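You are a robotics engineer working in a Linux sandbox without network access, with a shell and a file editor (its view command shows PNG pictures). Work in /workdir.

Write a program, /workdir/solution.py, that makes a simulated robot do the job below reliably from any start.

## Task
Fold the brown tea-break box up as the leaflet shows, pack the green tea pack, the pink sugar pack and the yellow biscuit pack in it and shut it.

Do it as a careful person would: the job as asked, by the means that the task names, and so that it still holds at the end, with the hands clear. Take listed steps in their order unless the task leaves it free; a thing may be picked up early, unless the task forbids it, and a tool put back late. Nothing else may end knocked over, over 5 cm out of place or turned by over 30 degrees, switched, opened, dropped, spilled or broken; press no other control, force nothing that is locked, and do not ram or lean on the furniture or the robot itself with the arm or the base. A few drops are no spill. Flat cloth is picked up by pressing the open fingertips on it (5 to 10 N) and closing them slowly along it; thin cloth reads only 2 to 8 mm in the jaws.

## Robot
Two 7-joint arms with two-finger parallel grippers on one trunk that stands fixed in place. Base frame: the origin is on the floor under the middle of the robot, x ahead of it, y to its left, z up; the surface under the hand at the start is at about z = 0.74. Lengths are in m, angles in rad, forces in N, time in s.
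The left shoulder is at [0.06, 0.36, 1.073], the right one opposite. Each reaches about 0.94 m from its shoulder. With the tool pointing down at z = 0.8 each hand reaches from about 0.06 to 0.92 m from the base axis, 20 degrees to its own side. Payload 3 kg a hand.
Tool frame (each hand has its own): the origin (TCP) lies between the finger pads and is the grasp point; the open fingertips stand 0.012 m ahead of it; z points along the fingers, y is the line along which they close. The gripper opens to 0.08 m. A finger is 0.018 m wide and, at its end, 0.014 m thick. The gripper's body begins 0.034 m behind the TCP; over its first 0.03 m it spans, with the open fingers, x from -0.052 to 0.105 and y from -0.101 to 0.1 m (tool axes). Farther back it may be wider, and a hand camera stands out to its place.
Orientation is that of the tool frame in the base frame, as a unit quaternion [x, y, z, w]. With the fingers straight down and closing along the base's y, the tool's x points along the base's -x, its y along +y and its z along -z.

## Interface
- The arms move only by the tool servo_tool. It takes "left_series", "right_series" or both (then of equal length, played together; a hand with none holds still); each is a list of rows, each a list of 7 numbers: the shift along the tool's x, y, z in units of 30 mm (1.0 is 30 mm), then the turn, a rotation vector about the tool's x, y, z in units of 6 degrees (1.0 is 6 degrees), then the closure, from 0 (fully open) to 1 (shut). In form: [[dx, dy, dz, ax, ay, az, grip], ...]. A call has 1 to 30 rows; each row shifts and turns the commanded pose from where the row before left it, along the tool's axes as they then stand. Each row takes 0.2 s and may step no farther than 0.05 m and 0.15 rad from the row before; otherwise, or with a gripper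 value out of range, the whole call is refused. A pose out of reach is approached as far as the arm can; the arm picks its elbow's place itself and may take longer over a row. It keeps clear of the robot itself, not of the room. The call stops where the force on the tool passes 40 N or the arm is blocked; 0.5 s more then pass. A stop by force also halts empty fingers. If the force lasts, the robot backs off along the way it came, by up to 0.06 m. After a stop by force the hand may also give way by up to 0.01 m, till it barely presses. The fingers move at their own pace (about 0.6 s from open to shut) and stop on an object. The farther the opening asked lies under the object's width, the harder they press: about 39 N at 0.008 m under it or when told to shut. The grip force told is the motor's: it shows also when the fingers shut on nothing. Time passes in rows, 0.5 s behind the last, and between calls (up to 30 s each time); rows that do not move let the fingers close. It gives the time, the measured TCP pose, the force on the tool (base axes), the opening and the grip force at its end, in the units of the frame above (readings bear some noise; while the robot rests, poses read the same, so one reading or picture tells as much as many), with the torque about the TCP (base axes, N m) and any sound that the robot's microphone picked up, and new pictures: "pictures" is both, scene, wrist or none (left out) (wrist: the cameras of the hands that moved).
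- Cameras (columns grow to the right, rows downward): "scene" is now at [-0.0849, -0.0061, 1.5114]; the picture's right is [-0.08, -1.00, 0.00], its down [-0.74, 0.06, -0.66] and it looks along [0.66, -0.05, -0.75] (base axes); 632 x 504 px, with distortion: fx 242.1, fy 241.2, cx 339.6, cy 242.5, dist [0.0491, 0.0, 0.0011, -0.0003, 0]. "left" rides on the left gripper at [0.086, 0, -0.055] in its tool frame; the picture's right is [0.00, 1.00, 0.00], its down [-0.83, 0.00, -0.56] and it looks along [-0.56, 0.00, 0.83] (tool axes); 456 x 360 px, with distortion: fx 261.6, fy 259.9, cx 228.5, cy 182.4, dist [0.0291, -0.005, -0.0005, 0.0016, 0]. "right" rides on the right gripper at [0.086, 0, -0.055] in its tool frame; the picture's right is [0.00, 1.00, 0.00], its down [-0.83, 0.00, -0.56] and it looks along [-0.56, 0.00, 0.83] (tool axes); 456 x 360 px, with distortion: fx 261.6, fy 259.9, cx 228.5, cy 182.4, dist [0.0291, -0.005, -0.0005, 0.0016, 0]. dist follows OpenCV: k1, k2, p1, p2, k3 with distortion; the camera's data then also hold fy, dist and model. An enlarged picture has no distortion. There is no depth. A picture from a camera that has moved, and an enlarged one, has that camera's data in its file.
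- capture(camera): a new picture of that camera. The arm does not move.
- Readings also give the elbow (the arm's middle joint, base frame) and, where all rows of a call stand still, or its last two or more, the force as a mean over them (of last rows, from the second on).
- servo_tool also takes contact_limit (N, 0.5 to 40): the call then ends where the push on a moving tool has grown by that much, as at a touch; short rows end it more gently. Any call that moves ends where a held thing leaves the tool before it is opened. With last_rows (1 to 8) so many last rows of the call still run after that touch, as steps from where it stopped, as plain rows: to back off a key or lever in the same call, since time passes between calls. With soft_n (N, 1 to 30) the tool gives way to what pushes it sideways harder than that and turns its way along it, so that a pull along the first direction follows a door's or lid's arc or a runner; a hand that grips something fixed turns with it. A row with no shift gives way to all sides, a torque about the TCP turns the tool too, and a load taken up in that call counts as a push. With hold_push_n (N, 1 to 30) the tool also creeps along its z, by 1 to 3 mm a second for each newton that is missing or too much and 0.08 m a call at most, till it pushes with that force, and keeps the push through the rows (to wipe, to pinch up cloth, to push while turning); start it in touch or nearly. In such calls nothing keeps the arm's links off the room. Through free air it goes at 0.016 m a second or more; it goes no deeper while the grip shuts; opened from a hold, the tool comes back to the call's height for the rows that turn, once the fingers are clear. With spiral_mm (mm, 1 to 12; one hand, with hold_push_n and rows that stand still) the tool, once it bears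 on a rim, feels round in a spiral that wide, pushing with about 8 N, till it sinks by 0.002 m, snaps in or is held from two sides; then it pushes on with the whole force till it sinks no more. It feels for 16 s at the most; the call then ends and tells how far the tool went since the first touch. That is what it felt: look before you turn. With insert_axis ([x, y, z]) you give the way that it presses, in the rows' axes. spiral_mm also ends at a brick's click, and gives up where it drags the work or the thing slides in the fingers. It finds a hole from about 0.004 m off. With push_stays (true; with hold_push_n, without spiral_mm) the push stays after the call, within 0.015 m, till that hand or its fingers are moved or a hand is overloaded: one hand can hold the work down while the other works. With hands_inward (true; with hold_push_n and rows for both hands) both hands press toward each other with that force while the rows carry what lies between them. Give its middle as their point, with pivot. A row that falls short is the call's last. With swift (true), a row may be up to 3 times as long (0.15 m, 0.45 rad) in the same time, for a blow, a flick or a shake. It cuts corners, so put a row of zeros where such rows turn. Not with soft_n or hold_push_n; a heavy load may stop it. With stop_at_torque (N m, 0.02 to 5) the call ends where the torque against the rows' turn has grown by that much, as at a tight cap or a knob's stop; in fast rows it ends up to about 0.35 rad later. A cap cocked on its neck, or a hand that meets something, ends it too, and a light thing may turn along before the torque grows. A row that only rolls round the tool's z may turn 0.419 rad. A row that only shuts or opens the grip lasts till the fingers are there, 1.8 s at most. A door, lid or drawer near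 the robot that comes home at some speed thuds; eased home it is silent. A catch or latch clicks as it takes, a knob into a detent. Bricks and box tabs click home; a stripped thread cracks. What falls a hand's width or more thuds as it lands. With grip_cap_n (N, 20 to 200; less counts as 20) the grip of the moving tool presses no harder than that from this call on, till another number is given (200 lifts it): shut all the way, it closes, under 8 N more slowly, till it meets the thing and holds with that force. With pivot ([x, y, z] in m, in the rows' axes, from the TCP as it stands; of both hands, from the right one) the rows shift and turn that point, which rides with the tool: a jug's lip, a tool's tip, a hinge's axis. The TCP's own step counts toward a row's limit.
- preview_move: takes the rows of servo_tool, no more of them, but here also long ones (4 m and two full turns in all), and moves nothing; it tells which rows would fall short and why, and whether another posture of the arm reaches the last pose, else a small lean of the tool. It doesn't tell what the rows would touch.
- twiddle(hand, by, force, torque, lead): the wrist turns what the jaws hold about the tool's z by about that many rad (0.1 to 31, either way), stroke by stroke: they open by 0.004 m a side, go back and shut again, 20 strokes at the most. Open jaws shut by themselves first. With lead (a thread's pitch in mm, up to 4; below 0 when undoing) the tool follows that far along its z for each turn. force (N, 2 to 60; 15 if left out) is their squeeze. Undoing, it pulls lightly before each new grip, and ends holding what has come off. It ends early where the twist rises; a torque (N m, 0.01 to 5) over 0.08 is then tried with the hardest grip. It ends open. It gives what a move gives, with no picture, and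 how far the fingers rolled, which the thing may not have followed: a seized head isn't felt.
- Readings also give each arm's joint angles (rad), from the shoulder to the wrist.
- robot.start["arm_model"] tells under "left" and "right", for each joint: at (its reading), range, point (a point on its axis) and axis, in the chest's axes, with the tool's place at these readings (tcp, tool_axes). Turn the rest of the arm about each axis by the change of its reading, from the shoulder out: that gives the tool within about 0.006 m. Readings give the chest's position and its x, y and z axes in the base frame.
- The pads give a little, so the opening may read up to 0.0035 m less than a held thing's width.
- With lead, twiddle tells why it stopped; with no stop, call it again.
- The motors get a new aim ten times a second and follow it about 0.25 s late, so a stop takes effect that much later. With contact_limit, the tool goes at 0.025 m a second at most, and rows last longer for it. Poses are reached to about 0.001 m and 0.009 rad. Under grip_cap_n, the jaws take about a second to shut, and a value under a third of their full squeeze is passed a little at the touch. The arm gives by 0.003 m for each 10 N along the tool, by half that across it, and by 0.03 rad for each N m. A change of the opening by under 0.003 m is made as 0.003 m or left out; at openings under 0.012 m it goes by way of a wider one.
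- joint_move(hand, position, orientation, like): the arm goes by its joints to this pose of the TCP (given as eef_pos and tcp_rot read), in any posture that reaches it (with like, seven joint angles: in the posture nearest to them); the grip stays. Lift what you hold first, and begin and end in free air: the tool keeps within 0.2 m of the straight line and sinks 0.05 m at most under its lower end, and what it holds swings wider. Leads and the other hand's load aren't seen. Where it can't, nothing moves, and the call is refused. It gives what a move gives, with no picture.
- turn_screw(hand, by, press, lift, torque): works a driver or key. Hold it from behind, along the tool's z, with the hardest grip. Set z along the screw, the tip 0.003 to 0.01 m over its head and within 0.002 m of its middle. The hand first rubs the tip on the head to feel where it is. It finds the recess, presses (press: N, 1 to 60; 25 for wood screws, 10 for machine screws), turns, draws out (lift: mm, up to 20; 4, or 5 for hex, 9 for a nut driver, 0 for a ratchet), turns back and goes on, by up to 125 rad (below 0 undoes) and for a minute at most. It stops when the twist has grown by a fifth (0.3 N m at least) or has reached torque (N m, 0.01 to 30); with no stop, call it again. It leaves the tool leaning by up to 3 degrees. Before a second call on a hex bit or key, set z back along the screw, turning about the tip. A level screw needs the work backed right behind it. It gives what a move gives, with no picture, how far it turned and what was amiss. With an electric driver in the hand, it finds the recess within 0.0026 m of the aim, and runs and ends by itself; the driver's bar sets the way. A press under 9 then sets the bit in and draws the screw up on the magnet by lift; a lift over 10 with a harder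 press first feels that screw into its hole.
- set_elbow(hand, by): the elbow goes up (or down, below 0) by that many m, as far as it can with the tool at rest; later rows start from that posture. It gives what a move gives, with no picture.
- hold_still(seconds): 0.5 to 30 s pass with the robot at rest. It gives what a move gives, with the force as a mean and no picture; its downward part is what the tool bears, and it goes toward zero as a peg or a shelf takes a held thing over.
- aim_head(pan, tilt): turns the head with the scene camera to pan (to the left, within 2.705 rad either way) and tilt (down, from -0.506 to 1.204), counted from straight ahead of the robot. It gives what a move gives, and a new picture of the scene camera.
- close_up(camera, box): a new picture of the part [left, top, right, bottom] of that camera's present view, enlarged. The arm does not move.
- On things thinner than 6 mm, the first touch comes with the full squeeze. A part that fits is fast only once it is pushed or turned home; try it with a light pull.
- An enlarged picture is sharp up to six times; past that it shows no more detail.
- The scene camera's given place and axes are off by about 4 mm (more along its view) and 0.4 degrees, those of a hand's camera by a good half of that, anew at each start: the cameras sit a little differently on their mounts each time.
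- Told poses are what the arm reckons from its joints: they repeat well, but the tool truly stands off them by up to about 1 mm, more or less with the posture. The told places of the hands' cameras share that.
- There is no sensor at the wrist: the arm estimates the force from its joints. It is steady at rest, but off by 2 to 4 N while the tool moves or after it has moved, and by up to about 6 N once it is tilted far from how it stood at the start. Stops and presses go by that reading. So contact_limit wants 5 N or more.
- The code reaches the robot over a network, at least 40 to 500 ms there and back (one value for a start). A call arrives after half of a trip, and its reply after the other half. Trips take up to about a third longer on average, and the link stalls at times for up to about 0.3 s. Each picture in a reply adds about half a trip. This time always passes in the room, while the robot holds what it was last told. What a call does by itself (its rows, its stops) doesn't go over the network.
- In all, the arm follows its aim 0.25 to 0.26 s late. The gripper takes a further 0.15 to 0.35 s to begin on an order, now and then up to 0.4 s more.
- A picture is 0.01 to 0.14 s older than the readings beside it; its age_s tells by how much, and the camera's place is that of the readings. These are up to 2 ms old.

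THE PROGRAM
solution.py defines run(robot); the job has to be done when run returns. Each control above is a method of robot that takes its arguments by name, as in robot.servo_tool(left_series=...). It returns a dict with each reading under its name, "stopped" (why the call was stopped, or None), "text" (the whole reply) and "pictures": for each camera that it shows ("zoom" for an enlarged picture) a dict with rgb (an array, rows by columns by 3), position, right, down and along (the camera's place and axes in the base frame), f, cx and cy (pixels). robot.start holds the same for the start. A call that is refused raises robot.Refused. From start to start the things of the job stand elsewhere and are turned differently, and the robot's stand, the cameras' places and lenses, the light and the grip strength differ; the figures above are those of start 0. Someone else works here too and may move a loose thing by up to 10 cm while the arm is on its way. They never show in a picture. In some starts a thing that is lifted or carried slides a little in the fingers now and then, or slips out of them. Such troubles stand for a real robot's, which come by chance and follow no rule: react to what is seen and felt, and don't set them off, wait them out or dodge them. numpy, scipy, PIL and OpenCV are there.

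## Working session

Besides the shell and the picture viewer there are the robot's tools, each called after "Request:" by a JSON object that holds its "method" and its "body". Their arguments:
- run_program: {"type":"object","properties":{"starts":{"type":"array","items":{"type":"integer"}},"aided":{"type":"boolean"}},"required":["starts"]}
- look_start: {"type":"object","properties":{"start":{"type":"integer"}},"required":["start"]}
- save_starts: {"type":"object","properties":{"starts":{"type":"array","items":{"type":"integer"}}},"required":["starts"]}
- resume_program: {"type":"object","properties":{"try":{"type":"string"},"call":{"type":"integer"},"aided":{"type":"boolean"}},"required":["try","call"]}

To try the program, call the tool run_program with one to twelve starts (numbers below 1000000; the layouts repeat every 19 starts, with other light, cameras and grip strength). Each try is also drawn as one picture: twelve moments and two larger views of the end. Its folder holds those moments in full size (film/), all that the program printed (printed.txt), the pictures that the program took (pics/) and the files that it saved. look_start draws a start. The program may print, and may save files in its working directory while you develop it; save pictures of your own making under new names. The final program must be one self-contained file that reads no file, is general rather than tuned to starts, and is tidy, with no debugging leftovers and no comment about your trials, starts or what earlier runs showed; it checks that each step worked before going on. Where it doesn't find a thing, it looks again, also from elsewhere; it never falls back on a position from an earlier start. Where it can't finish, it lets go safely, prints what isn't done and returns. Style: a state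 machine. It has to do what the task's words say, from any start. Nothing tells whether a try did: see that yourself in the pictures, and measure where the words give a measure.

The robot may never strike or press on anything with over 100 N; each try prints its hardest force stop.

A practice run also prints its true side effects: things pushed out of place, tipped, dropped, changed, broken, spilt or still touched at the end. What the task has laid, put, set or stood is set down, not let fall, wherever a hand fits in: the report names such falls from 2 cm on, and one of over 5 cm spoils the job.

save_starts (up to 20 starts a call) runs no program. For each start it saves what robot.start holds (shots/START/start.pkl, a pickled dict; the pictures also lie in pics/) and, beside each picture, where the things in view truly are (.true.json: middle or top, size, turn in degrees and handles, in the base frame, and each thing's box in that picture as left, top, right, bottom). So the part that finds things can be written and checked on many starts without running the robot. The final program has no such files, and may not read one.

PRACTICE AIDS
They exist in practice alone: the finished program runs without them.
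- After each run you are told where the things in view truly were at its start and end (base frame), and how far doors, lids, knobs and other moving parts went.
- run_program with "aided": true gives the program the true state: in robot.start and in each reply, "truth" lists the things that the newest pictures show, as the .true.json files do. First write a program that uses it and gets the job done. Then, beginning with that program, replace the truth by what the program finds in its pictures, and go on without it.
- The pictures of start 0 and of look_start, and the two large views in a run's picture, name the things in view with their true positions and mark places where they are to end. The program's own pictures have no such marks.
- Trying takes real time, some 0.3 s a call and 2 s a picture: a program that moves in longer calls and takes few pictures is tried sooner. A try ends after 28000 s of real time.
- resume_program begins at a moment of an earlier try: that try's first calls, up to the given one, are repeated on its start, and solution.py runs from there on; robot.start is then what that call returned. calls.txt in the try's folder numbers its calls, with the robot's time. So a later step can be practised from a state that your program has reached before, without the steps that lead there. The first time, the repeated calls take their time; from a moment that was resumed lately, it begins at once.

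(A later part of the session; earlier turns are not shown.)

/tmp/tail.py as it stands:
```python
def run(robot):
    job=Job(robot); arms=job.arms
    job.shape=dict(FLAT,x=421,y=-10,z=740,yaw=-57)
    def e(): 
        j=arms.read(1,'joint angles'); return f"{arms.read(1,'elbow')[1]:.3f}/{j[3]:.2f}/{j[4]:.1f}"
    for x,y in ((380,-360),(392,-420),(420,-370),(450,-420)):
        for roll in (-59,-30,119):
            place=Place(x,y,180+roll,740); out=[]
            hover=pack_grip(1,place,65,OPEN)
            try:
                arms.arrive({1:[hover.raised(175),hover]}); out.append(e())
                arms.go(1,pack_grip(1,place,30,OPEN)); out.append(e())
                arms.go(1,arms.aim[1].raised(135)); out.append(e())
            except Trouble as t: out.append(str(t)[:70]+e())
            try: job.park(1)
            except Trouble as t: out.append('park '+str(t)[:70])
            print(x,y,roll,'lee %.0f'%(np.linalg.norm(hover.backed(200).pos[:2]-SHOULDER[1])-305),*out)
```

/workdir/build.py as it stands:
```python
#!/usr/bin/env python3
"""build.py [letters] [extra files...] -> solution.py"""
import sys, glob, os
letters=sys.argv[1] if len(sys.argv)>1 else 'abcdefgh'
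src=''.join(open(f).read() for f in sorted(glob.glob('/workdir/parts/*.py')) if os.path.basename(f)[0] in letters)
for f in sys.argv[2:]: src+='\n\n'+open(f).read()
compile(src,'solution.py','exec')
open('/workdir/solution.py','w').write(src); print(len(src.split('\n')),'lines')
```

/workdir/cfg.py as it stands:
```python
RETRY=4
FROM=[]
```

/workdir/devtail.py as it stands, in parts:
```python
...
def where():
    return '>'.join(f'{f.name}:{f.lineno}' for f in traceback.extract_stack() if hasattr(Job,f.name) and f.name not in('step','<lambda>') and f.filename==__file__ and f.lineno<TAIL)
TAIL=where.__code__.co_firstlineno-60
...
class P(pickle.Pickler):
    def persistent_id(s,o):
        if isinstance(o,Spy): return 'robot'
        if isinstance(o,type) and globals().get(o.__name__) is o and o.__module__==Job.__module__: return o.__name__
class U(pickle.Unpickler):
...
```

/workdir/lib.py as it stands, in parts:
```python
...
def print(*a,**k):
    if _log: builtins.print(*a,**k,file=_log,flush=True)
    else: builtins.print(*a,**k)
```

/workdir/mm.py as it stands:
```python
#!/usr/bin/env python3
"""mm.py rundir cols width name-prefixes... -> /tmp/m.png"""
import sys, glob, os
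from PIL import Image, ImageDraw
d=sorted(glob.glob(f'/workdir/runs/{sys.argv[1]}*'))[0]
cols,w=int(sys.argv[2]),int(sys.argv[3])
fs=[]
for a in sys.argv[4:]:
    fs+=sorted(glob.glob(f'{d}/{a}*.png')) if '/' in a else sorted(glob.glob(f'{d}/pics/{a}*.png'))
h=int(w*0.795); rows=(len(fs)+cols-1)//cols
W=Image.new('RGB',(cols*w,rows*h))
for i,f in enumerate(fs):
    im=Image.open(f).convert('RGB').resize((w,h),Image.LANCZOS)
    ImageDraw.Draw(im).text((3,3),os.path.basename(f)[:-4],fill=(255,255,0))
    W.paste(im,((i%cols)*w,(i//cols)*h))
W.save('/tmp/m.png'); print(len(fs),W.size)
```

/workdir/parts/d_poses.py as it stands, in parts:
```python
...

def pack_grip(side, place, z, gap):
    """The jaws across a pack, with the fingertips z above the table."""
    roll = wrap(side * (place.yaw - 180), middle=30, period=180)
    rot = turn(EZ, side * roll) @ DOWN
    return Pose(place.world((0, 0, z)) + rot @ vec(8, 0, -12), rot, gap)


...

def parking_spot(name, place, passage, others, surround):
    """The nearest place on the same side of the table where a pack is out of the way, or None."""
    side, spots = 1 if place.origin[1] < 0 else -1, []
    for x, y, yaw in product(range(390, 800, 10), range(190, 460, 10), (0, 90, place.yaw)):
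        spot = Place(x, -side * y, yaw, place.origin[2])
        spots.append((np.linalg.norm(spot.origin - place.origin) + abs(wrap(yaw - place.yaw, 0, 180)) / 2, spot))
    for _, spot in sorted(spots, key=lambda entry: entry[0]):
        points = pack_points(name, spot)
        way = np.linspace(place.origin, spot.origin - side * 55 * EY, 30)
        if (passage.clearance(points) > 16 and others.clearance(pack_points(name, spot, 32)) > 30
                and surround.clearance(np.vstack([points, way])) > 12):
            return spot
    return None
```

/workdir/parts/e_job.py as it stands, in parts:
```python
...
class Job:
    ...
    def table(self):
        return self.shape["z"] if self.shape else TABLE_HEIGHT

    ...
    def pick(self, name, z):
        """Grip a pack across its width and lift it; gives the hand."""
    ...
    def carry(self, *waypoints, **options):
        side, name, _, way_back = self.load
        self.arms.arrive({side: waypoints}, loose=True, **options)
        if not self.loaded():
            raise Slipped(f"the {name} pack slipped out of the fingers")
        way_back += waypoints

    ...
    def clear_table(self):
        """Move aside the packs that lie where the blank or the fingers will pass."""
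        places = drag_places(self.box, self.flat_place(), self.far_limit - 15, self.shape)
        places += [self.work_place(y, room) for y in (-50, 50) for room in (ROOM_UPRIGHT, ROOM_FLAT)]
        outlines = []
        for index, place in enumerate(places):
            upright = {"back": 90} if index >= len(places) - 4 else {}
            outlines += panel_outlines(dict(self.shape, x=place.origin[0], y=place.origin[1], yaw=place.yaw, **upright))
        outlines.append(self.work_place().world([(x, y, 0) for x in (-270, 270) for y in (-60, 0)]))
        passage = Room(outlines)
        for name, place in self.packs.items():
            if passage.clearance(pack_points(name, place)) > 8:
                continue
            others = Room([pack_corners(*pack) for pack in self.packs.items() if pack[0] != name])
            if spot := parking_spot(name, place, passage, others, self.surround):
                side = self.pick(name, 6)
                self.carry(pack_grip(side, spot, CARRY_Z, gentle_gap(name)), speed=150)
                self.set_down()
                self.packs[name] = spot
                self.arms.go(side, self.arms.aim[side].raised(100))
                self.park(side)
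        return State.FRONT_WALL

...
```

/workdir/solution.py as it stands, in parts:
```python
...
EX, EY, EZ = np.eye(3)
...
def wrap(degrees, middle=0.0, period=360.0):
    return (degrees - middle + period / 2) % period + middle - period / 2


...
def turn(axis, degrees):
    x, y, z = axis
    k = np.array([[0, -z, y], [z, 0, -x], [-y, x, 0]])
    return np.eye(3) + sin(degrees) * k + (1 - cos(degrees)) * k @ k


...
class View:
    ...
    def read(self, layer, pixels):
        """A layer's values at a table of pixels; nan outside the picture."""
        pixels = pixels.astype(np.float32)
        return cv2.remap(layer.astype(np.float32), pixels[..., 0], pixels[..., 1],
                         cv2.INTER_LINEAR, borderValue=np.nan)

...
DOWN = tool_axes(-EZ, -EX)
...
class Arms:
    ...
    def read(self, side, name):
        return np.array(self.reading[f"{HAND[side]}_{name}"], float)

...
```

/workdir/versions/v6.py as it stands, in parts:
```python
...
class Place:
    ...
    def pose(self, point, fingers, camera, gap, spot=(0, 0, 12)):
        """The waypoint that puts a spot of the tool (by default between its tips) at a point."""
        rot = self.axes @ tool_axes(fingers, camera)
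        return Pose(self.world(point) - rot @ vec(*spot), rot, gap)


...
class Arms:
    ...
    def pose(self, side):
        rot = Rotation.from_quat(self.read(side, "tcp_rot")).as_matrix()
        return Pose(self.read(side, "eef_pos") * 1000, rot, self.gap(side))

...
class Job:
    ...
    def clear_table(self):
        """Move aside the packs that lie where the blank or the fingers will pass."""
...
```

Request:
{"method": "resume_program", "body": {"try": "128_start195", "call": 14}}

```text
start 195: the program crashed; ended at 26 s after 0 calls; force stops 0; side effects: none; picture: runs/131_start195/film.png
truly, at the start (base frame, m): brown tea-break box middle [0.421, -0.01, 0.741], turned -57.0 degrees; green tea pack middle [0.688, 0.282, 0.749], turned 126.0 degrees; brown tea-break box inside top [0.425, -0.008, 0.743], turned -57.0 degrees; pink sugar pack middle [0.599, -0.285, 0.748], turned 155.0 degrees; yellow biscuit pack middle [0.361, -0.294, 0.749], turned -59.0 degrees; brown tea-break box lid middle [0.572, 0.088, 0.741], turned to -0.0 degrees (shut 90.0, open 0.0); brown tea-break box tuck flap middle [0.644, 0.134, 0.741], turned to -0.0 degrees (shut 90.0, open 0.0); brown tea-break box left lid wing middle [0.51, 0.185, 0.741], turned to 0.0 degrees (shut 90.0, open 0.0); brown tea-break box back wall middle [0.498, 0.039, 0.741], turned to -0.0 degrees (shut 90.0, open 0.0); brown tea-break box right inner wall middle [0.532, -0.181, 0.741], turned to 0.0 degrees (shut 90.0, open 0.0); brown tea-break box right lid wing middle [0.635, -0.009, 0.741], turned to 0.0 degrees (shut 90.0, open 0.0); brown tea-break box left back ear middle [0.428, 0.145, 0.741], turned to 0.0 degrees (shut 90.0, open 0.0); brown tea-break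 box right wall top middle [0.513, -0.152, 0.741], turned to 0.0 degrees (shut 90.0, open 0.0); brown tea-break box right back ear middle [0.565, -0.067, 0.741], turned to 0.0 degrees (shut 90.0, open 0.0); brown tea-break box right outer wall middle [0.495, -0.123, 0.741], turned to -0.0 degrees (shut 90.0, open 0.0); brown tea-break box right front ear middle [0.415, -0.164, 0.741], turned to -0.0 degrees (shut 90.0, open 0.0)
truly, at the end (base frame, m): brown tea-break box middle [0.421, -0.01, 0.741], turned -57.0 degrees; green tea pack middle [0.688, 0.282, 0.749], turned 126.0 degrees; brown tea-break box inside top [0.425, -0.008, 0.743], turned -57.0 degrees; pink sugar pack middle [0.599, -0.285, 0.748], turned 155.0 degrees; yellow biscuit pack middle [0.361, -0.294, 0.749], turned -59.0 degrees; thumb nut middle [0.525, 0.47, 0.747], turned -90.0 degrees; cup sign middle [0.616, 0.465, 0.795], turned -90.0 degrees; thumb nut middle [0.525, 0.55, 0.747], turned -90.0 degrees; brown tea-break box left lid wing middle [0.51, 0.185, 0.741], turned to 0.0 degrees (shut 90.0, open 0.0); strainer middle [0.615, 0.565, 0.752], turned -90.0 degrees; brown tea-break box right inner wall middle [0.532, -0.181, 0.741], turned to 0.0 degrees (shut 90.0, open 0.0); drain funnel middle [0.715, 0.465, 0.778], turned -90.0 degrees; brown tea-break box right front ear middle [0.415, -0.164, 0.741], turned to -0.0 degrees (shut 90.0, open 0.0); brown tea-break box right wall top middle [0.513, -0.152, 0.741], turned to 0.0 degrees (shut 90.0, open 0.0); brown tea-break box left back ear middle [0.428, 0.145, 0.741], turned to 0.0 degrees (shut 90.0, open 0.0); drain bottle middle [0.715, 0.565, 0.8], turned -90.0 degrees
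truly, parts that move: brown tea-break box lid turns from 90 (shut) to 0 (open) degrees: -0 at the start, -0 to -0 on the way, -0 at the end; brown tea-break box tuck flap turns from 90 (shut) to 0 (open) degrees: -0 at the start, -0 to -0 on the way, -0 at the end; brown tea-break box left lid wing turns from 90 (shut) to 0 (open) degrees: 0 at the start, 0 to 0 on the way, 0 at the end; brown tea-break box back wall turns from 90 (shut) to 0 (open) degrees: -0 at the start, -0 to -0 on the way, -0 at the end; brown tea-break box right inner wall turns from 90 (shut) to 0 (open) degrees: 0 at the start, 0 to 0 on the way, 0 at the end; brown tea-break box right lid wing turns from 90 (shut) to 0 (open) degrees: 0 at the start, 0 to 0 on the way, 0 at the end; brown tea-break box left back ear turns from 90 (shut) to 0 (open) degrees: 0 at the start, 0 to 0 on the way, 0 at the end; brown tea-break box right wall top turns from 90 (shut) to 0 (open) degrees: 0 at the start, 0 to 0 on the way, 0 at the end
Traceback (most recent call last):
  File "solution.py", line 1910, in run
    job=Job(robot); arms=job.arms
  File "solution.py", line 1106, in __init__
    self.eyes = Eyes(self.arms)
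                ~~~~^^^^^^^^^^^
  File "solution.py", line 732, in __init__
    self.wide = self.view("scene", arms.reading["pictures"]["scene"])
                                   ~~~~~~~~~~~~~~~~~~~~~~~~^^^^^^^^^
KeyError: 'scene'
```

```bash
cd /workdir && sed -i 's/^    job=Job(robot); arms=job.arms/    robot.start.setdefault("pictures",{}).update(robot.capture(camera="scene")["pictures"])\n    job=Job(robot); arms=job.arms/' /tmp/tail.py && ./build.py abcde /tmp/tail.py
```

```text
1927 lines
```

Request:
{"method": "resume_program", "body": {"try": "128_start195", "call": 14}}

```text
start 195: the program ran to its end; ended at 145 s after 61 calls; force stops 0; side effects: none; picture: runs/132_start195/film.png
truly, at the start (base frame, m): brown tea-break box middle [0.421, -0.01, 0.741], turned -57.0 degrees; green tea pack middle [0.688, 0.282, 0.749], turned 126.0 degrees; brown tea-break box inside top [0.425, -0.008, 0.743], turned -57.0 degrees; pink sugar pack middle [0.599, -0.285, 0.748], turned 155.0 degrees; yellow biscuit pack middle [0.361, -0.294, 0.749], turned -59.0 degrees; brown tea-break box lid middle [0.572, 0.088, 0.741], turned to -0.0 degrees (shut 90.0, open 0.0); brown tea-break box tuck flap middle [0.644, 0.134, 0.741], turned to -0.0 degrees (shut 90.0, open 0.0); brown tea-break box left lid wing middle [0.51, 0.185, 0.741], turned to 0.0 degrees (shut 90.0, open 0.0); brown tea-break box back wall middle [0.498, 0.039, 0.741], turned to -0.0 degrees (shut 90.0, open 0.0); brown tea-break box right inner wall middle [0.532, -0.181, 0.741], turned to 0.0 degrees (shut 90.0, open 0.0); brown tea-break box right lid wing middle [0.635, -0.009, 0.741], turned to 0.0 degrees (shut 90.0, open 0.0); brown tea-break box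 left back ear middle [0.428, 0.145, 0.741], turned to 0.0 degrees (shut 90.0, open 0.0); brown tea-break box right wall top middle [0.513, -0.152, 0.741], turned to 0.0 degrees (shut 90.0, open 0.0); brown tea-break box right back ear middle [0.565, -0.067, 0.741], turned to 0.0 degrees (shut 90.0, open 0.0); brown tea-break box right outer wall middle [0.495, -0.123, 0.741], turned to -0.0 degrees (shut 90.0, open 0.0); brown tea-break box right front ear middle [0.415, -0.164, 0.741], turned to -0.0 degrees (shut 90.0, open 0.0)
truly, at the end (base frame, m): brown tea-break box middle [0.421, -0.01, 0.741], turned -57.0 degrees; green tea pack middle [0.688, 0.282, 0.749], turned 126.0 degrees; brown tea-break box inside top [0.425, -0.008, 0.743], turned -57.0 degrees; pink sugar pack middle [0.599, -0.285, 0.748], turned 155.0 degrees; yellow biscuit pack middle [0.361, -0.294, 0.749], turned -59.0 degrees; thumb nut middle [0.525, 0.47, 0.747], turned -90.0 degrees; cup sign middle [0.616, 0.465, 0.795], turned -90.0 degrees; thumb nut middle [0.525, 0.55, 0.747], turned -90.0 degrees; brown tea-break box left lid wing middle [0.51, 0.185, 0.741], turned to 0.0 degrees (shut 90.0, open 0.0); strainer middle [0.615, 0.565, 0.752], turned -90.0 degrees; brown tea-break box right inner wall middle [0.532, -0.181, 0.741], turned to 0.0 degrees (shut 90.0, open 0.0); drain funnel middle [0.715, 0.465, 0.778], turned -90.0 degrees; brown tea-break box right front ear middle [0.415, -0.164, 0.741], turned to -0.0 degrees (shut 90.0, open 0.0); brown tea-break box right wall top middle [0.513, -0.152, 0.741], turned to 0.0 degrees (shut 90.0, open 0.0); brown tea-break box left back ear middle [0.428, 0.145, 0.741], turned to 0.0 degrees (shut 90.0, open 0.0); drain bottle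 middle [0.715, 0.565, 0.8], turned -90.0 degrees
truly, parts that move: brown tea-break box lid turns from 90 (shut) to 0 (open) degrees: -0 at the start, -0 to -0 on the way, -0 at the end; brown tea-break box tuck flap turns from 90 (shut) to 0 (open) degrees: -0 at the start, -0 to -0 on the way, -0 at the end; brown tea-break box left lid wing turns from 90 (shut) to 0 (open) degrees: 0 at the start, 0 to 0 on the way, 0 at the end; brown tea-break box back wall turns from 90 (shut) to 0 (open) degrees: -0 at the start, -0 to -0 on the way, -0 at the end; brown tea-break box right inner wall turns from 90 (shut) to 0 (open) degrees: 0 at the start, 0 to 0 on the way, 0 at the end; brown tea-break box right lid wing turns from 90 (shut) to 0 (open) degrees: 0 at the start, 0 to 0 on the way, 0 at the end; brown tea-break box left back ear turns from 90 (shut) to 0 (open) degrees: 0 at the start, 0 to 0 on the way, 0 at the end; brown tea-break box right wall top turns from 90 (shut) to 0 (open) degrees: 0 at the start, 0 to 0 on the way, 0 at the end
380 -360 -59 lee 11 -0.358/2.97/0.0 -0.385/2.92/-0.5 -0.300/2.96/0.3
380 -360 -30 lee 8 -0.359/2.98/-0.0 -0.378/2.94/-0.4 -0.313/2.98/0.3
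380 -360 119 lee 19 -0.360/2.95/0.0 -0.345/2.91/0.3 -0.405/2.94/-0.3
392 -420 -59 lee 27 -0.379/2.92/-0.1 -0.403/2.88/-0.4 -0.310/2.92/0.2
392 -420 -30 lee 25 -0.377/2.93/-0.0 -0.394/2.90/-0.2 -0.327/2.93/0.2
392 -420 119 lee 37 -0.369/2.89/0.1 -0.360/2.85/0.4 -0.408/2.89/-0.3
420 -370 -59 lee 51 -0.374/2.85/-0.2 -0.389/2.81/-0.4 -0.317/2.85/0.2
420 -370 -30 lee 48 -0.370/2.86/-0.1 -0.383/2.83/-0.3 -0.326/2.86/0.2
420 -370 119 lee 59 -0.355/2.83/0.1 -0.348/2.80/0.3 -0.386/2.83/-0.2
450 -420 -59 lee 85 -0.390/2.75/-0.1 -0.401/2.72/-0.2 -0.346/2.75/0.1
450 -420 -30 lee 82 -0.387/2.76/-0.1 -0.398/2.73/-0.2 -0.349/2.76/0.1
450 -420 119 lee 95 -0.367/2.72/0.1 -0.367/2.69/0.2 -0.380/2.72/-0.1
```

```bash
cd /workdir && cp versions/v6.py solution.py && ls runs/128_start189/pics | grep zoom.png | tr '\n' ' ' && ./mm.py 128_start189 3 600 000_scene film/00 film/05 film/06 film/07 film/11
```

```text
004_zoom.png 005_zoom.png 018_zoom.png 019_zoom.png 023_zoom.png 078_zoom.png 079_zoom.png 082_zoom.png 099_zoom.png 101_zoom.png 106_zoom.png 142_zoom.png 143_zoom.png 146_zoom.png 156_zoom.png 176_zoom.png 187_zoom.png 189_zoom.png 199_zoom.png 221_zoom.png 225_zoom.png 261_zoom.png 264_zoom.png 274_zoom.png 308_zoom.png 309_zoom.png 319_zoom.png 329_zoom.png 330_zoom.png 340_zoom.png 350_zoom.png 351_zoom.png 361_zoom.png 371_zoom.png 372_zoom.png 374_zoom.png 385_zoom.png 401_zoom.png 412_zoom.png 414_zoom.png 424_zoom.png 434_zoom.png 444_zoom.png 446_zoom.png 472_zoom.png 6 (1800, 954)
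```

View /tmp/m.png

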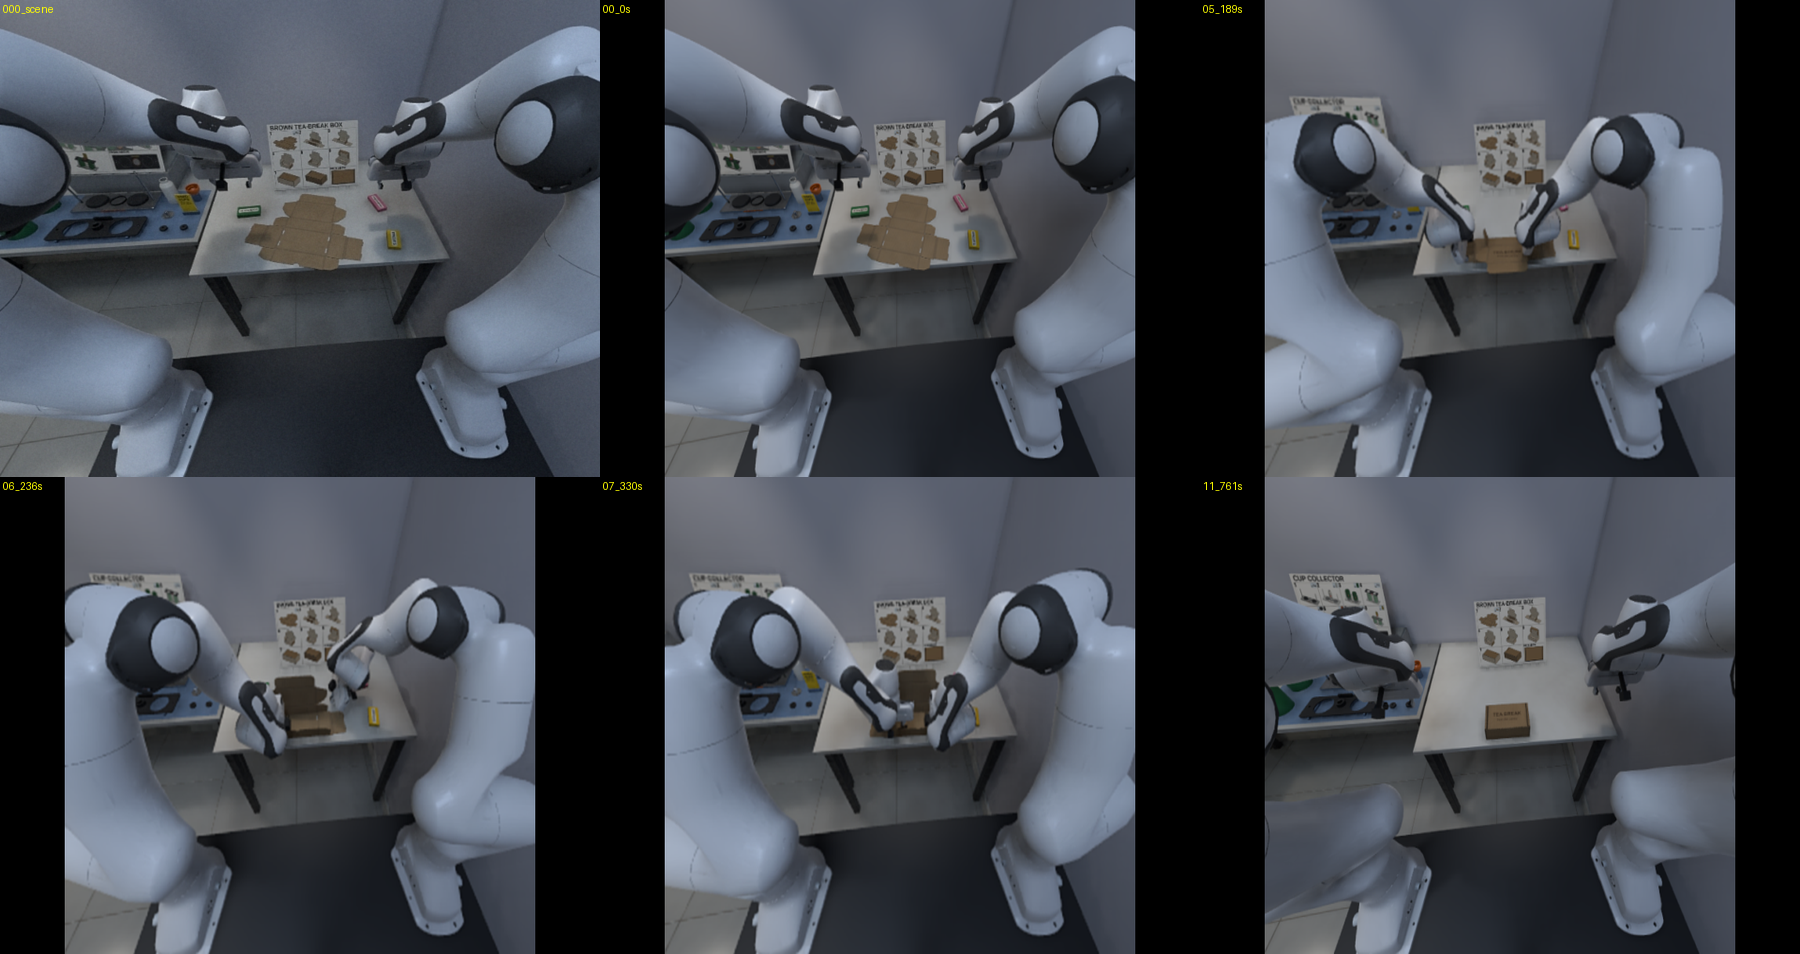

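```bash
cd /workdir && python3 - <<'E'
import glob,numpy as np,cv2
from PIL import Image
fs=sorted(glob.glob('runs/128_start189/film/*.png'))
A,B=[np.array(Image.open(f).convert('L'),'f4') for f in (fs[0],fs[-1])]
h,w=A.shape; x0,x1,y0,y1=int(w*278/600),int(w*342/600),int(h*125/477),int(h*186/477)
r=cv2.matchTemplate(A[y0-8:y1+8,x0-8:x1+8],B[y0:y1,x0:x1],cv2.TM_CCOEFF_NORMED)
print(A.shape,'leaflet shift px',np.array(np.unravel_index(r.argmax(),r.shape))-8,round(float(r.max()),3))
E
python3 - <<'E'
import re
def sub(f,a,b):
    s=open(f).read(); assert s.count(a)==1,(f,a,s.count(a)); open(f,'w').write(s.replace(a,b))
d,e='/workdir/parts/d_poses.py','/workdir/parts/e_job.py'
sub(d,'''def pack_grip(side, place, z, gap):
    """The jaws across a pack, with the fingertips z above the table."""
    roll = wrap(side * (place.yaw - 180), middle=30, period=180)
    rot = turn(EZ, side * roll) @ DOWN
''','''def pack_roll(side, place):
    return wrap(side * (place.yaw - 180), middle=30, period=180)


def pack_grip(side, place, z, gap):
    """The jaws across a pack, with the fingertips z above the table."""
    rot = turn(EZ, side * pack_roll(side, place)) @ DOWN
''')
sub(d,'''def parking_spot(name, place, passage, others, surround):
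    """The nearest place on the same side of the table where a pack is out of the way, or None."""
''','''def parking_spot(name, place, passage, others, surround):
    """The nearest place on the same side of the table where a pack is out of the way, or None.

    A roll of the wrist counts as distance, since a wide one close to the table swings the elbow out.
    """
''')
sub(d,'''        spots.append((np.linalg.norm(spot.origin - place.origin) + abs(wrap(yaw - place.yaw, 0, 180)) / 2, spot))
''','''        roll = pack_roll(side, spot) - pack_roll(side, place)
        spots.append((np.linalg.norm(spot.origin - place.origin) + abs(roll) / 2, spot))
''')
sub(e,'''                side = self.pick(name, 6)
                self.carry(pack_grip(side, spot,''','''                side = self.pick(name, 6)
                spot = parking_spot(name, self.packs[name], passage, others, self.surround) or spot
                self.carry(pack_grip(side, spot,''')
E
./build.py abcde && diff versions/v6.py solution.py; cp solution.py /tmp/v7.py; cp versions/v6.py solution.py; ls runs/*/state_*CLEAR_TABLE.pkl | wc -l
```

```text
(400, 640) leaflet shift px [0 0] 0.999
1915 lines
922a923,926
> def pack_roll(side, place):
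>     return wrap(side * (place.yaw - 180), middle=30, period=180)
> 
> 
925,926c929
<     roll = wrap(side * (place.yaw - 180), middle=30, period=180)
<     rot = turn(EZ, side * roll) @ DOWN
---
>     rot = turn(EZ, side * pack_roll(side, place)) @ DOWN
1033c1036,1039
<     """The nearest place on the same side of the table where a pack is out of the way, or None."""
---
>     """The nearest place on the same side of the table where a pack is out of the way, or None.
> 
>     A roll of the wrist counts as distance, since a wide one close to the table swings the elbow out.
>     """
1037c1043,1044
<         spots.append((np.linalg.norm(spot.origin - place.origin) + abs(wrap(yaw - place.yaw, 0, 180)) / 2, spot))
---
>         roll = pack_roll(side, spot) - pack_roll(side, place)
>         spots.append((np.linalg.norm(spot.origin - place.origin) + abs(roll) / 2, spot))
1634a1642
>                 spot = parking_spot(name, self.packs[name], passage, others, self.surround) or spot
69
```

```bash
mkdir -p /tmp/off && cd /tmp/off && cat > chk.py <<'E'
import glob,sys,pickle,time,types
def load(src):
    g={'__name__':'<run_path>','__file__':'x'}
    exec(open(src).read()+'\n\n'+open('/workdir/devtail.py').read(),g); return g
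res={}
for ver,src in (('v6','/workdir/versions/v6.py'),('v7','/tmp/v7.py')):
    g=load(src); seen=set()
    for f in sorted(glob.glob('/workdir/runs/*/state_*CLEAR_TABLE.pkl'))[::-1]:
        d=f.split('/')[3]; n=int(d.split('start')[1])
        if int(d[:3])<90 or n%19 in seen: continue
        try:
            u=g['U'](open(f,'rb')); u.spy=None; u.load(); _,_,job=u.load()
        except Exception as e: print('skip',d,repr(e)[:60]); continue
        seen.add(n%19); out=[]
        def pick(name,z,job=job):
            p=job.packs[name]; side=1 if p.origin[1]<0 else -1
            out.append(f"{name[0]}({p.origin[0]:.0f},{p.origin[1]:.0f},r{g['swing_and_roll'](side,g['pack_grip'](side,p,0,80).rot)[3]:.0f})"); job._s=side; return side
        def carry(pose,job=job,**k): out.append(f"->({pose.pos[0]:.0f},{pose.pos[1]:.0f},r{g['swing_and_roll'](job._s,pose.rot)[3]:.0f})")
        job.pick,job.carry,job.set_down,job.park=pick,carry,lambda:0,lambda *a:0
        job.arms.go=lambda *a,**k:0
        t=time.time(); job.clear_table(); res.setdefault(n%19,{})[ver]=' '.join(out); res[n%19]['t']=time.time()-t
for k in sorted(res): r=res[k]; print(k,f"{r['t']:.1f}s",r['v7'],'' if r['v6']==r['v7'] else ' WAS '+r['v6'])
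E
python3 chk.py
```

```text
0 0.2s y(520,-255,r52) ->(512,-330,r0) 
1 0.2s p(529,-309,r76) ->(528,-368,r76) y(623,-223,r91) ->(640,-228,r91) 
2 0.1s y(474,-311,r64) ->(466,-367,r64) 
3 0.4s g(448,198,r2) ->(652,200,r2) 
4 0.1s g(610,244,r98) ->(640,248,r90) 
5 0.2s p(604,-283,r-25) ->(643,-297,r-25) y(366,-293,r-60) ->(386,-353,r-60) 
6 0.0s  
7 0.3s p(536,-329,r93) ->(540,-368,r93) g(507,261,r-8) ->(602,260,r0) 
8 0.2s g(558,181,r20) ->(662,193,r20) 
9 0.1s g(517,339,r-46) ->(514,354,r-46) 
10 0.0s  
11 0.1s g(560,271,r17) ->(572,332,r17) 
12 0.0s  
13 0.0s  
14 0.1s p(385,-296,r48) ->(382,-330,r0) 
15 0.2s p(605,-292,r31) ->(613,-314,r31) y(428,-326,r16) ->(422,-330,r0) 
16 0.1s g(655,212,r66) ->(657,257,r66) 
17 0.3s p(491,-275,r35) ->(482,-330,r0) g(505,296,r-27) ->(483,346,r-27) 
18 0.0s  
```

```bash
cd /workdir && ./build.py abcde && cp solution.py versions/v7.py && python3 -m pyflakes solution.py 2>&1 | head
```

```text
1915 lines
python3.13: No module named pyflakes
```

Request:
{"method": "run_program", "body": {"starts": [199,200,201,202,203,204,205,206,211,213,214,233], "aided": false}}

```text
start 199: the program ran to its end; ended at 741 s after 441 calls; force stops 0; side effects: none; picture: runs/133_start199/film.png
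truly, at the start (base frame, m): brown tea-break box middle [0.465, 0.035, 0.741], turned -118.0 degrees; green tea pack middle [0.514, 0.337, 0.749], turned 45.0 degrees; brown tea-break box inside top [0.468, 0.033, 0.743], turned -118.0 degrees; pink sugar pack middle [0.681, -0.283, 0.748], turned 160.0 degrees; yellow biscuit pack middle [0.434, -0.363, 0.749], turned 32.0 degrees; brown tea-break box left outer wall middle [0.529, 0.154, 0.741], turned to -0.0 degrees (shut 90.0, open 0.0); brown tea-break box left wall top middle [0.546, 0.184, 0.741], turned to 0.0 degrees (shut 90.0, open 0.0); brown tea-break box left front ear middle [0.446, 0.188, 0.741], turned to -0.0 degrees (shut 90.0, open 0.0); brown tea-break box left inner wall middle [0.562, 0.215, 0.741], turned to 0.0 degrees (shut 90.0, open 0.0); brown tea-break box left back ear middle [0.603, 0.104, 0.741], turned to 0.0 degrees (shut 90.0, open 0.0); brown tea-break box right lid wing middle [0.569, -0.152, 0.741], turned to 0.0 degrees (shut 90.0, open 0.0); brown tea-break box front wall middle [0.385, 0.078, 0.741], turned to 0.0 degrees (shut 90.0, open 0.0); brown tea-break box back wall middle [0.545, -0.008, 0.741], turned to -0.0 degrees (shut 90.0, open 0.0); brown tea-break box right back ear middle [0.483, -0.118, 0.741], turned to 0.0 degrees (shut 90.0, open 0.0); brown tea-break box left lid wing middle [0.678, 0.051, 0.741], turned to 0.0 degrees (shut 90.0, open 0.0); brown tea-break box right inner wall middle [0.368, -0.145, 0.741], turned to 0.0 degrees (shut 90.0, open 0.0)
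truly, at the end (base frame, m): brown tea-break box middle [0.527, 0.002, 0.741], turned -90.0 degrees; thumb nut middle [0.575, 0.52, 0.747], turned -90.0 degrees; cup sign middle [0.666, 0.515, 0.795], turned -90.0 degrees; thumb nut middle [0.575, 0.6, 0.747], turned -90.0 degrees; brown tea-break box left wall top middle [0.528, 0.102, 0.805], turned to 84.5 degrees (shut 90.0, open 0.0); brown tea-break box right wall top middle [0.527, -0.099, 0.805], turned to 84.0 degrees (shut 90.0, open 0.0); brown tea-break box left outer wall middle [0.528, 0.105, 0.773], turned to 89.6 degrees (shut 90.0, open 0.0); brown tea-break box right outer wall middle [0.527, -0.102, 0.773], turned to 89.6 degrees (shut 90.0, open 0.0); brown tea-break box left inner wall middle [0.528, 0.098, 0.774], turned to 94.8 degrees (shut 90.0, open 0.0); brown tea-break box left lid wing middle [0.528, 0.094, 0.779], turned to 89.1 degrees (shut 90.0, open 0.0); brown tea-break box right inner wall middle [0.527, -0.095, 0.774], turned to 95.4 degrees (shut 90.0, open 0.0); brown tea-break box right lid wing middle [0.527, -0.091, 0.779], turned to 89.1 degrees (shut 90.0, open 0.0); strainer middle [0.665, 0.615, 0.752], turned -90.0 degrees; brown tea-break box lid middle [0.528, 0.002, 0.802], turned to 91.2 degrees (shut 90.0, open 0.0); brown tea-break box front wall middle [0.468, 0.002, 0.773], turned to 89.3 degrees (shut 90.0, open 0.0); brown tea-break box tuck flap middle [0.471, 0.002, 0.772], turned to 88.4 degrees (shut 90.0, open 0.0)
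truly, parts that move: brown tea-break box left outer wall turns from 90 (shut) to 0 (open) degrees: -0 at the start, -1.2 to 90.4 on the way, 89.6 at the end; brown tea-break box left wall top turns from 90 (shut) to 0 (open) degrees: 0 at the start, -0.6 to 98.5 on the way, 84.5 at the end; brown tea-break box left front ear turns from 90 (shut) to 0 (open) degrees: -0 at the start, -0 to 155.5 on the way, 89.5 at the end; brown tea-break box left inner wall turns from 90 (shut) to 0 (open) degrees: 0 at the start, 0 to 109.4 on the way, 94.8 at the end; brown tea-break box left back ear turns from 90 (shut) to 0 (open) degrees: 0 at the start, -70.2 to 142.4 on the way, 89.5 at the end; brown tea-break box right lid wing turns from 90 (shut) to 0 (open) degrees: 0 at the start, 0 to 144.5 on the way, 89.1 at the end; brown tea-break box front wall turns from 90 (shut) to 0 (open) degrees: 0 at the start, 0 to 119 on the way, 89.3 at the end; brown tea-break box back wall turns from 90 (shut) to 0 (open) degrees: -0 at the start, -0 to 159.8 on the way, 91.1 at the end
Trying to make room for folding: the green pack was moved.
The box is folded, packed and shut.

start 200: the program ran to its end; ended at 772 s after 432 calls; force stops 0; side effects: none; picture: runs/133_start200/film.png
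truly, at the start (base frame, m): brown tea-break box middle [0.559, -0.005, 0.741], turned -91.0 degrees; green tea pack middle [0.782, 0.238, 0.749], turned -105.0 degrees; brown tea-break box inside top [0.563, -0.005, 0.743], turned -91.0 degrees; pink sugar pack middle [0.757, -0.319, 0.748], turned -133.0 degrees; yellow biscuit pack middle [0.626, -0.339, 0.749], turned -69.0 degrees; brown tea-break box right inner wall middle [0.554, -0.209, 0.741], turned to 0.0 degrees (shut 90.0, open 0.0); brown tea-break box left outer wall middle [0.562, 0.13, 0.741], turned to -0.0 degrees (shut 90.0, open 0.0); brown tea-break box left wall top middle [0.563, 0.165, 0.741], turned to 0.0 degrees (shut 90.0, open 0.0); brown tea-break box right wall top middle [0.554, -0.175, 0.741], turned to 0.0 degrees (shut 90.0, open 0.0); brown tea-break box left inner wall middle [0.564, 0.199, 0.741], turned to 0.0 degrees (shut 90.0, open 0.0); brown tea-break box left back ear middle [0.651, 0.119, 0.741], turned to 0.0 degrees (shut 90.0, open 0.0); brown tea-break box right back ear middle [0.645, -0.133, 0.741], turned to 0.0 degrees (shut 90.0, open 0.0); brown tea-break box left front ear middle [0.473, 0.124, 0.741], turned to -0.0 degrees (shut 90.0, open 0.0); brown tea-break box right outer wall middle [0.555, -0.14, 0.741], turned to -0.0 degrees (shut 90.0, open 0.0); brown tea-break box right lid wing middle [0.736, -0.125, 0.741], turned to 0.0 degrees (shut 90.0, open 0.0); brown tea-break box back wall middle [0.649, -0.007, 0.741], turned to -0.0 degrees (shut 90.0, open 0.0)
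truly, at the end (base frame, m): brown tea-break box middle [0.526, 0.001, 0.741], turned -91.0 degrees; thumb nut middle [0.675, 0.52, 0.747], turned -90.0 degrees; brown tea-break box left wall top middle [0.527, 0.101, 0.805], turned to 80.8 degrees (shut 90.0, open 0.0); brown tea-break box right wall top middle [0.525, -0.099, 0.805], turned to 82.7 degrees (shut 90.0, open 0.0); brown tea-break box left front ear middle [0.494, 0.102, 0.772], turned to 89.5 degrees (shut 90.0, open 0.0); brown tea-break box right front ear middle [0.492, -0.099, 0.772], turned to 89.5 degrees (shut 90.0, open 0.0); brown tea-break box left outer wall middle [0.527, 0.105, 0.773], turned to 89.6 degrees (shut 90.0, open 0.0); brown tea-break box right outer wall middle [0.525, -0.102, 0.773], turned to 89.6 degrees (shut 90.0, open 0.0); brown tea-break box left inner wall middle [0.527, 0.098, 0.775], turned to 98.4 degrees (shut 90.0, open 0.0); brown tea-break box left lid wing middle [0.528, 0.094, 0.779], turned to 89.1 degrees (shut 90.0, open 0.0); brown tea-break box right inner wall middle [0.525, -0.095, 0.774], turned to 96.6 degrees (shut 90.0, open 0.0); brown tea-break box right lid wing middle [0.526, -0.091, 0.779], turned to 89.1 degrees (shut 90.0, open 0.0); thumb nut middle [0.675, 0.6, 0.747], turned -90.0 degrees; brown tea-break box lid middle [0.527, 0.001, 0.802], turned to 91.5 degrees (shut 90.0, open 0.0); brown tea-break box front wall middle [0.467, 0.002, 0.773], turned to 89.3 degrees (shut 90.0, open 0.0)
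truly, parts that move: brown tea-break box right inner wall turns from 90 (shut) to 0 (open) degrees: 0 at the start, 0 to 108.4 on the way, 96.6 at the end; brown tea-break box left outer wall turns from 90 (shut) to 0 (open) degrees: -0 at the start, -1.2 to 90.4 on the way, 89.6 at the end; brown tea-break box left wall top turns from 90 (shut) to 0 (open) degrees: 0 at the start, -0.6 to 97.8 on the way, 80.8 at the end; brown tea-break box right wall top turns from 90 (shut) to 0 (open) degrees: 0 at the start, 0 to 99.3 on the way, 82.7 at the end; brown tea-break box left inner wall turns from 90 (shut) to 0 (open) degrees: 0 at the start, 0 to 110.2 on the way, 98.4 at the end; brown tea-break box left back ear turns from 90 (shut) to 0 (open) degrees: 0 at the start, -73.2 to 147.3 on the way, 89.6 at the end; brown tea-break box right back ear turns from 90 (shut) to 0 (open) degrees: 0 at the start, -73.2 to 146.3 on the way, 89.5 at the end; brown tea-break box left front ear turns from 90 (shut) to 0 (open) degrees: -0 at the start, -0 to 152.6 on the way, 89.5 at the end
The box is folded, packed and shut.

start 201: the program ran to its end; ended at 769 s after 448 calls; force stops 0; side effects: none; picture: runs/133_start201/film.png
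truly, at the start (base frame, m): brown tea-break box middle [0.51, -0.074, 0.741], turned -72.0 degrees; green tea pack middle [0.558, 0.268, 0.749], turned -17.0 degrees; brown tea-break box inside top [0.514, -0.072, 0.743], turned -72.0 degrees; pink sugar pack middle [0.596, -0.395, 0.748], turned -33.0 degrees; yellow biscuit pack middle [0.424, -0.356, 0.749], turned -88.0 degrees; brown tea-break box left front ear middle [0.387, 0.019, 0.741], turned to -0.0 degrees (shut 90.0, open 0.0); brown tea-break box left outer wall middle [0.469, 0.055, 0.741], turned to -0.0 degrees (shut 90.0, open 0.0); brown tea-break box left wall top middle [0.458, 0.088, 0.741], turned to 0.0 degrees (shut 90.0, open 0.0); brown tea-break box right front ear middle [0.464, -0.221, 0.741], turned to -0.0 degrees (shut 90.0, open 0.0); brown tea-break box left inner wall middle [0.448, 0.121, 0.741], turned to 0.0 degrees (shut 90.0, open 0.0); brown tea-break box front wall middle [0.424, -0.101, 0.741], turned to 0.0 degrees (shut 90.0, open 0.0); brown tea-break box right inner wall middle [0.572, -0.268, 0.741], turned to 0.0 degrees (shut 90.0, open 0.0); brown tea-break box right wall top middle [0.562, -0.235, 0.741], turned to 0.0 degrees (shut 90.0, open 0.0); brown tea-break box left back ear middle [0.556, 0.074, 0.741], turned to 0.0 degrees (shut 90.0, open 0.0); brown tea-break box right outer wall middle [0.551, -0.202, 0.741], turned to -0.0 degrees (shut 90.0, open 0.0); brown tea-break box back wall middle [0.596, -0.046, 0.741], turned to -0.0 degrees (shut 90.0, open 0.0)
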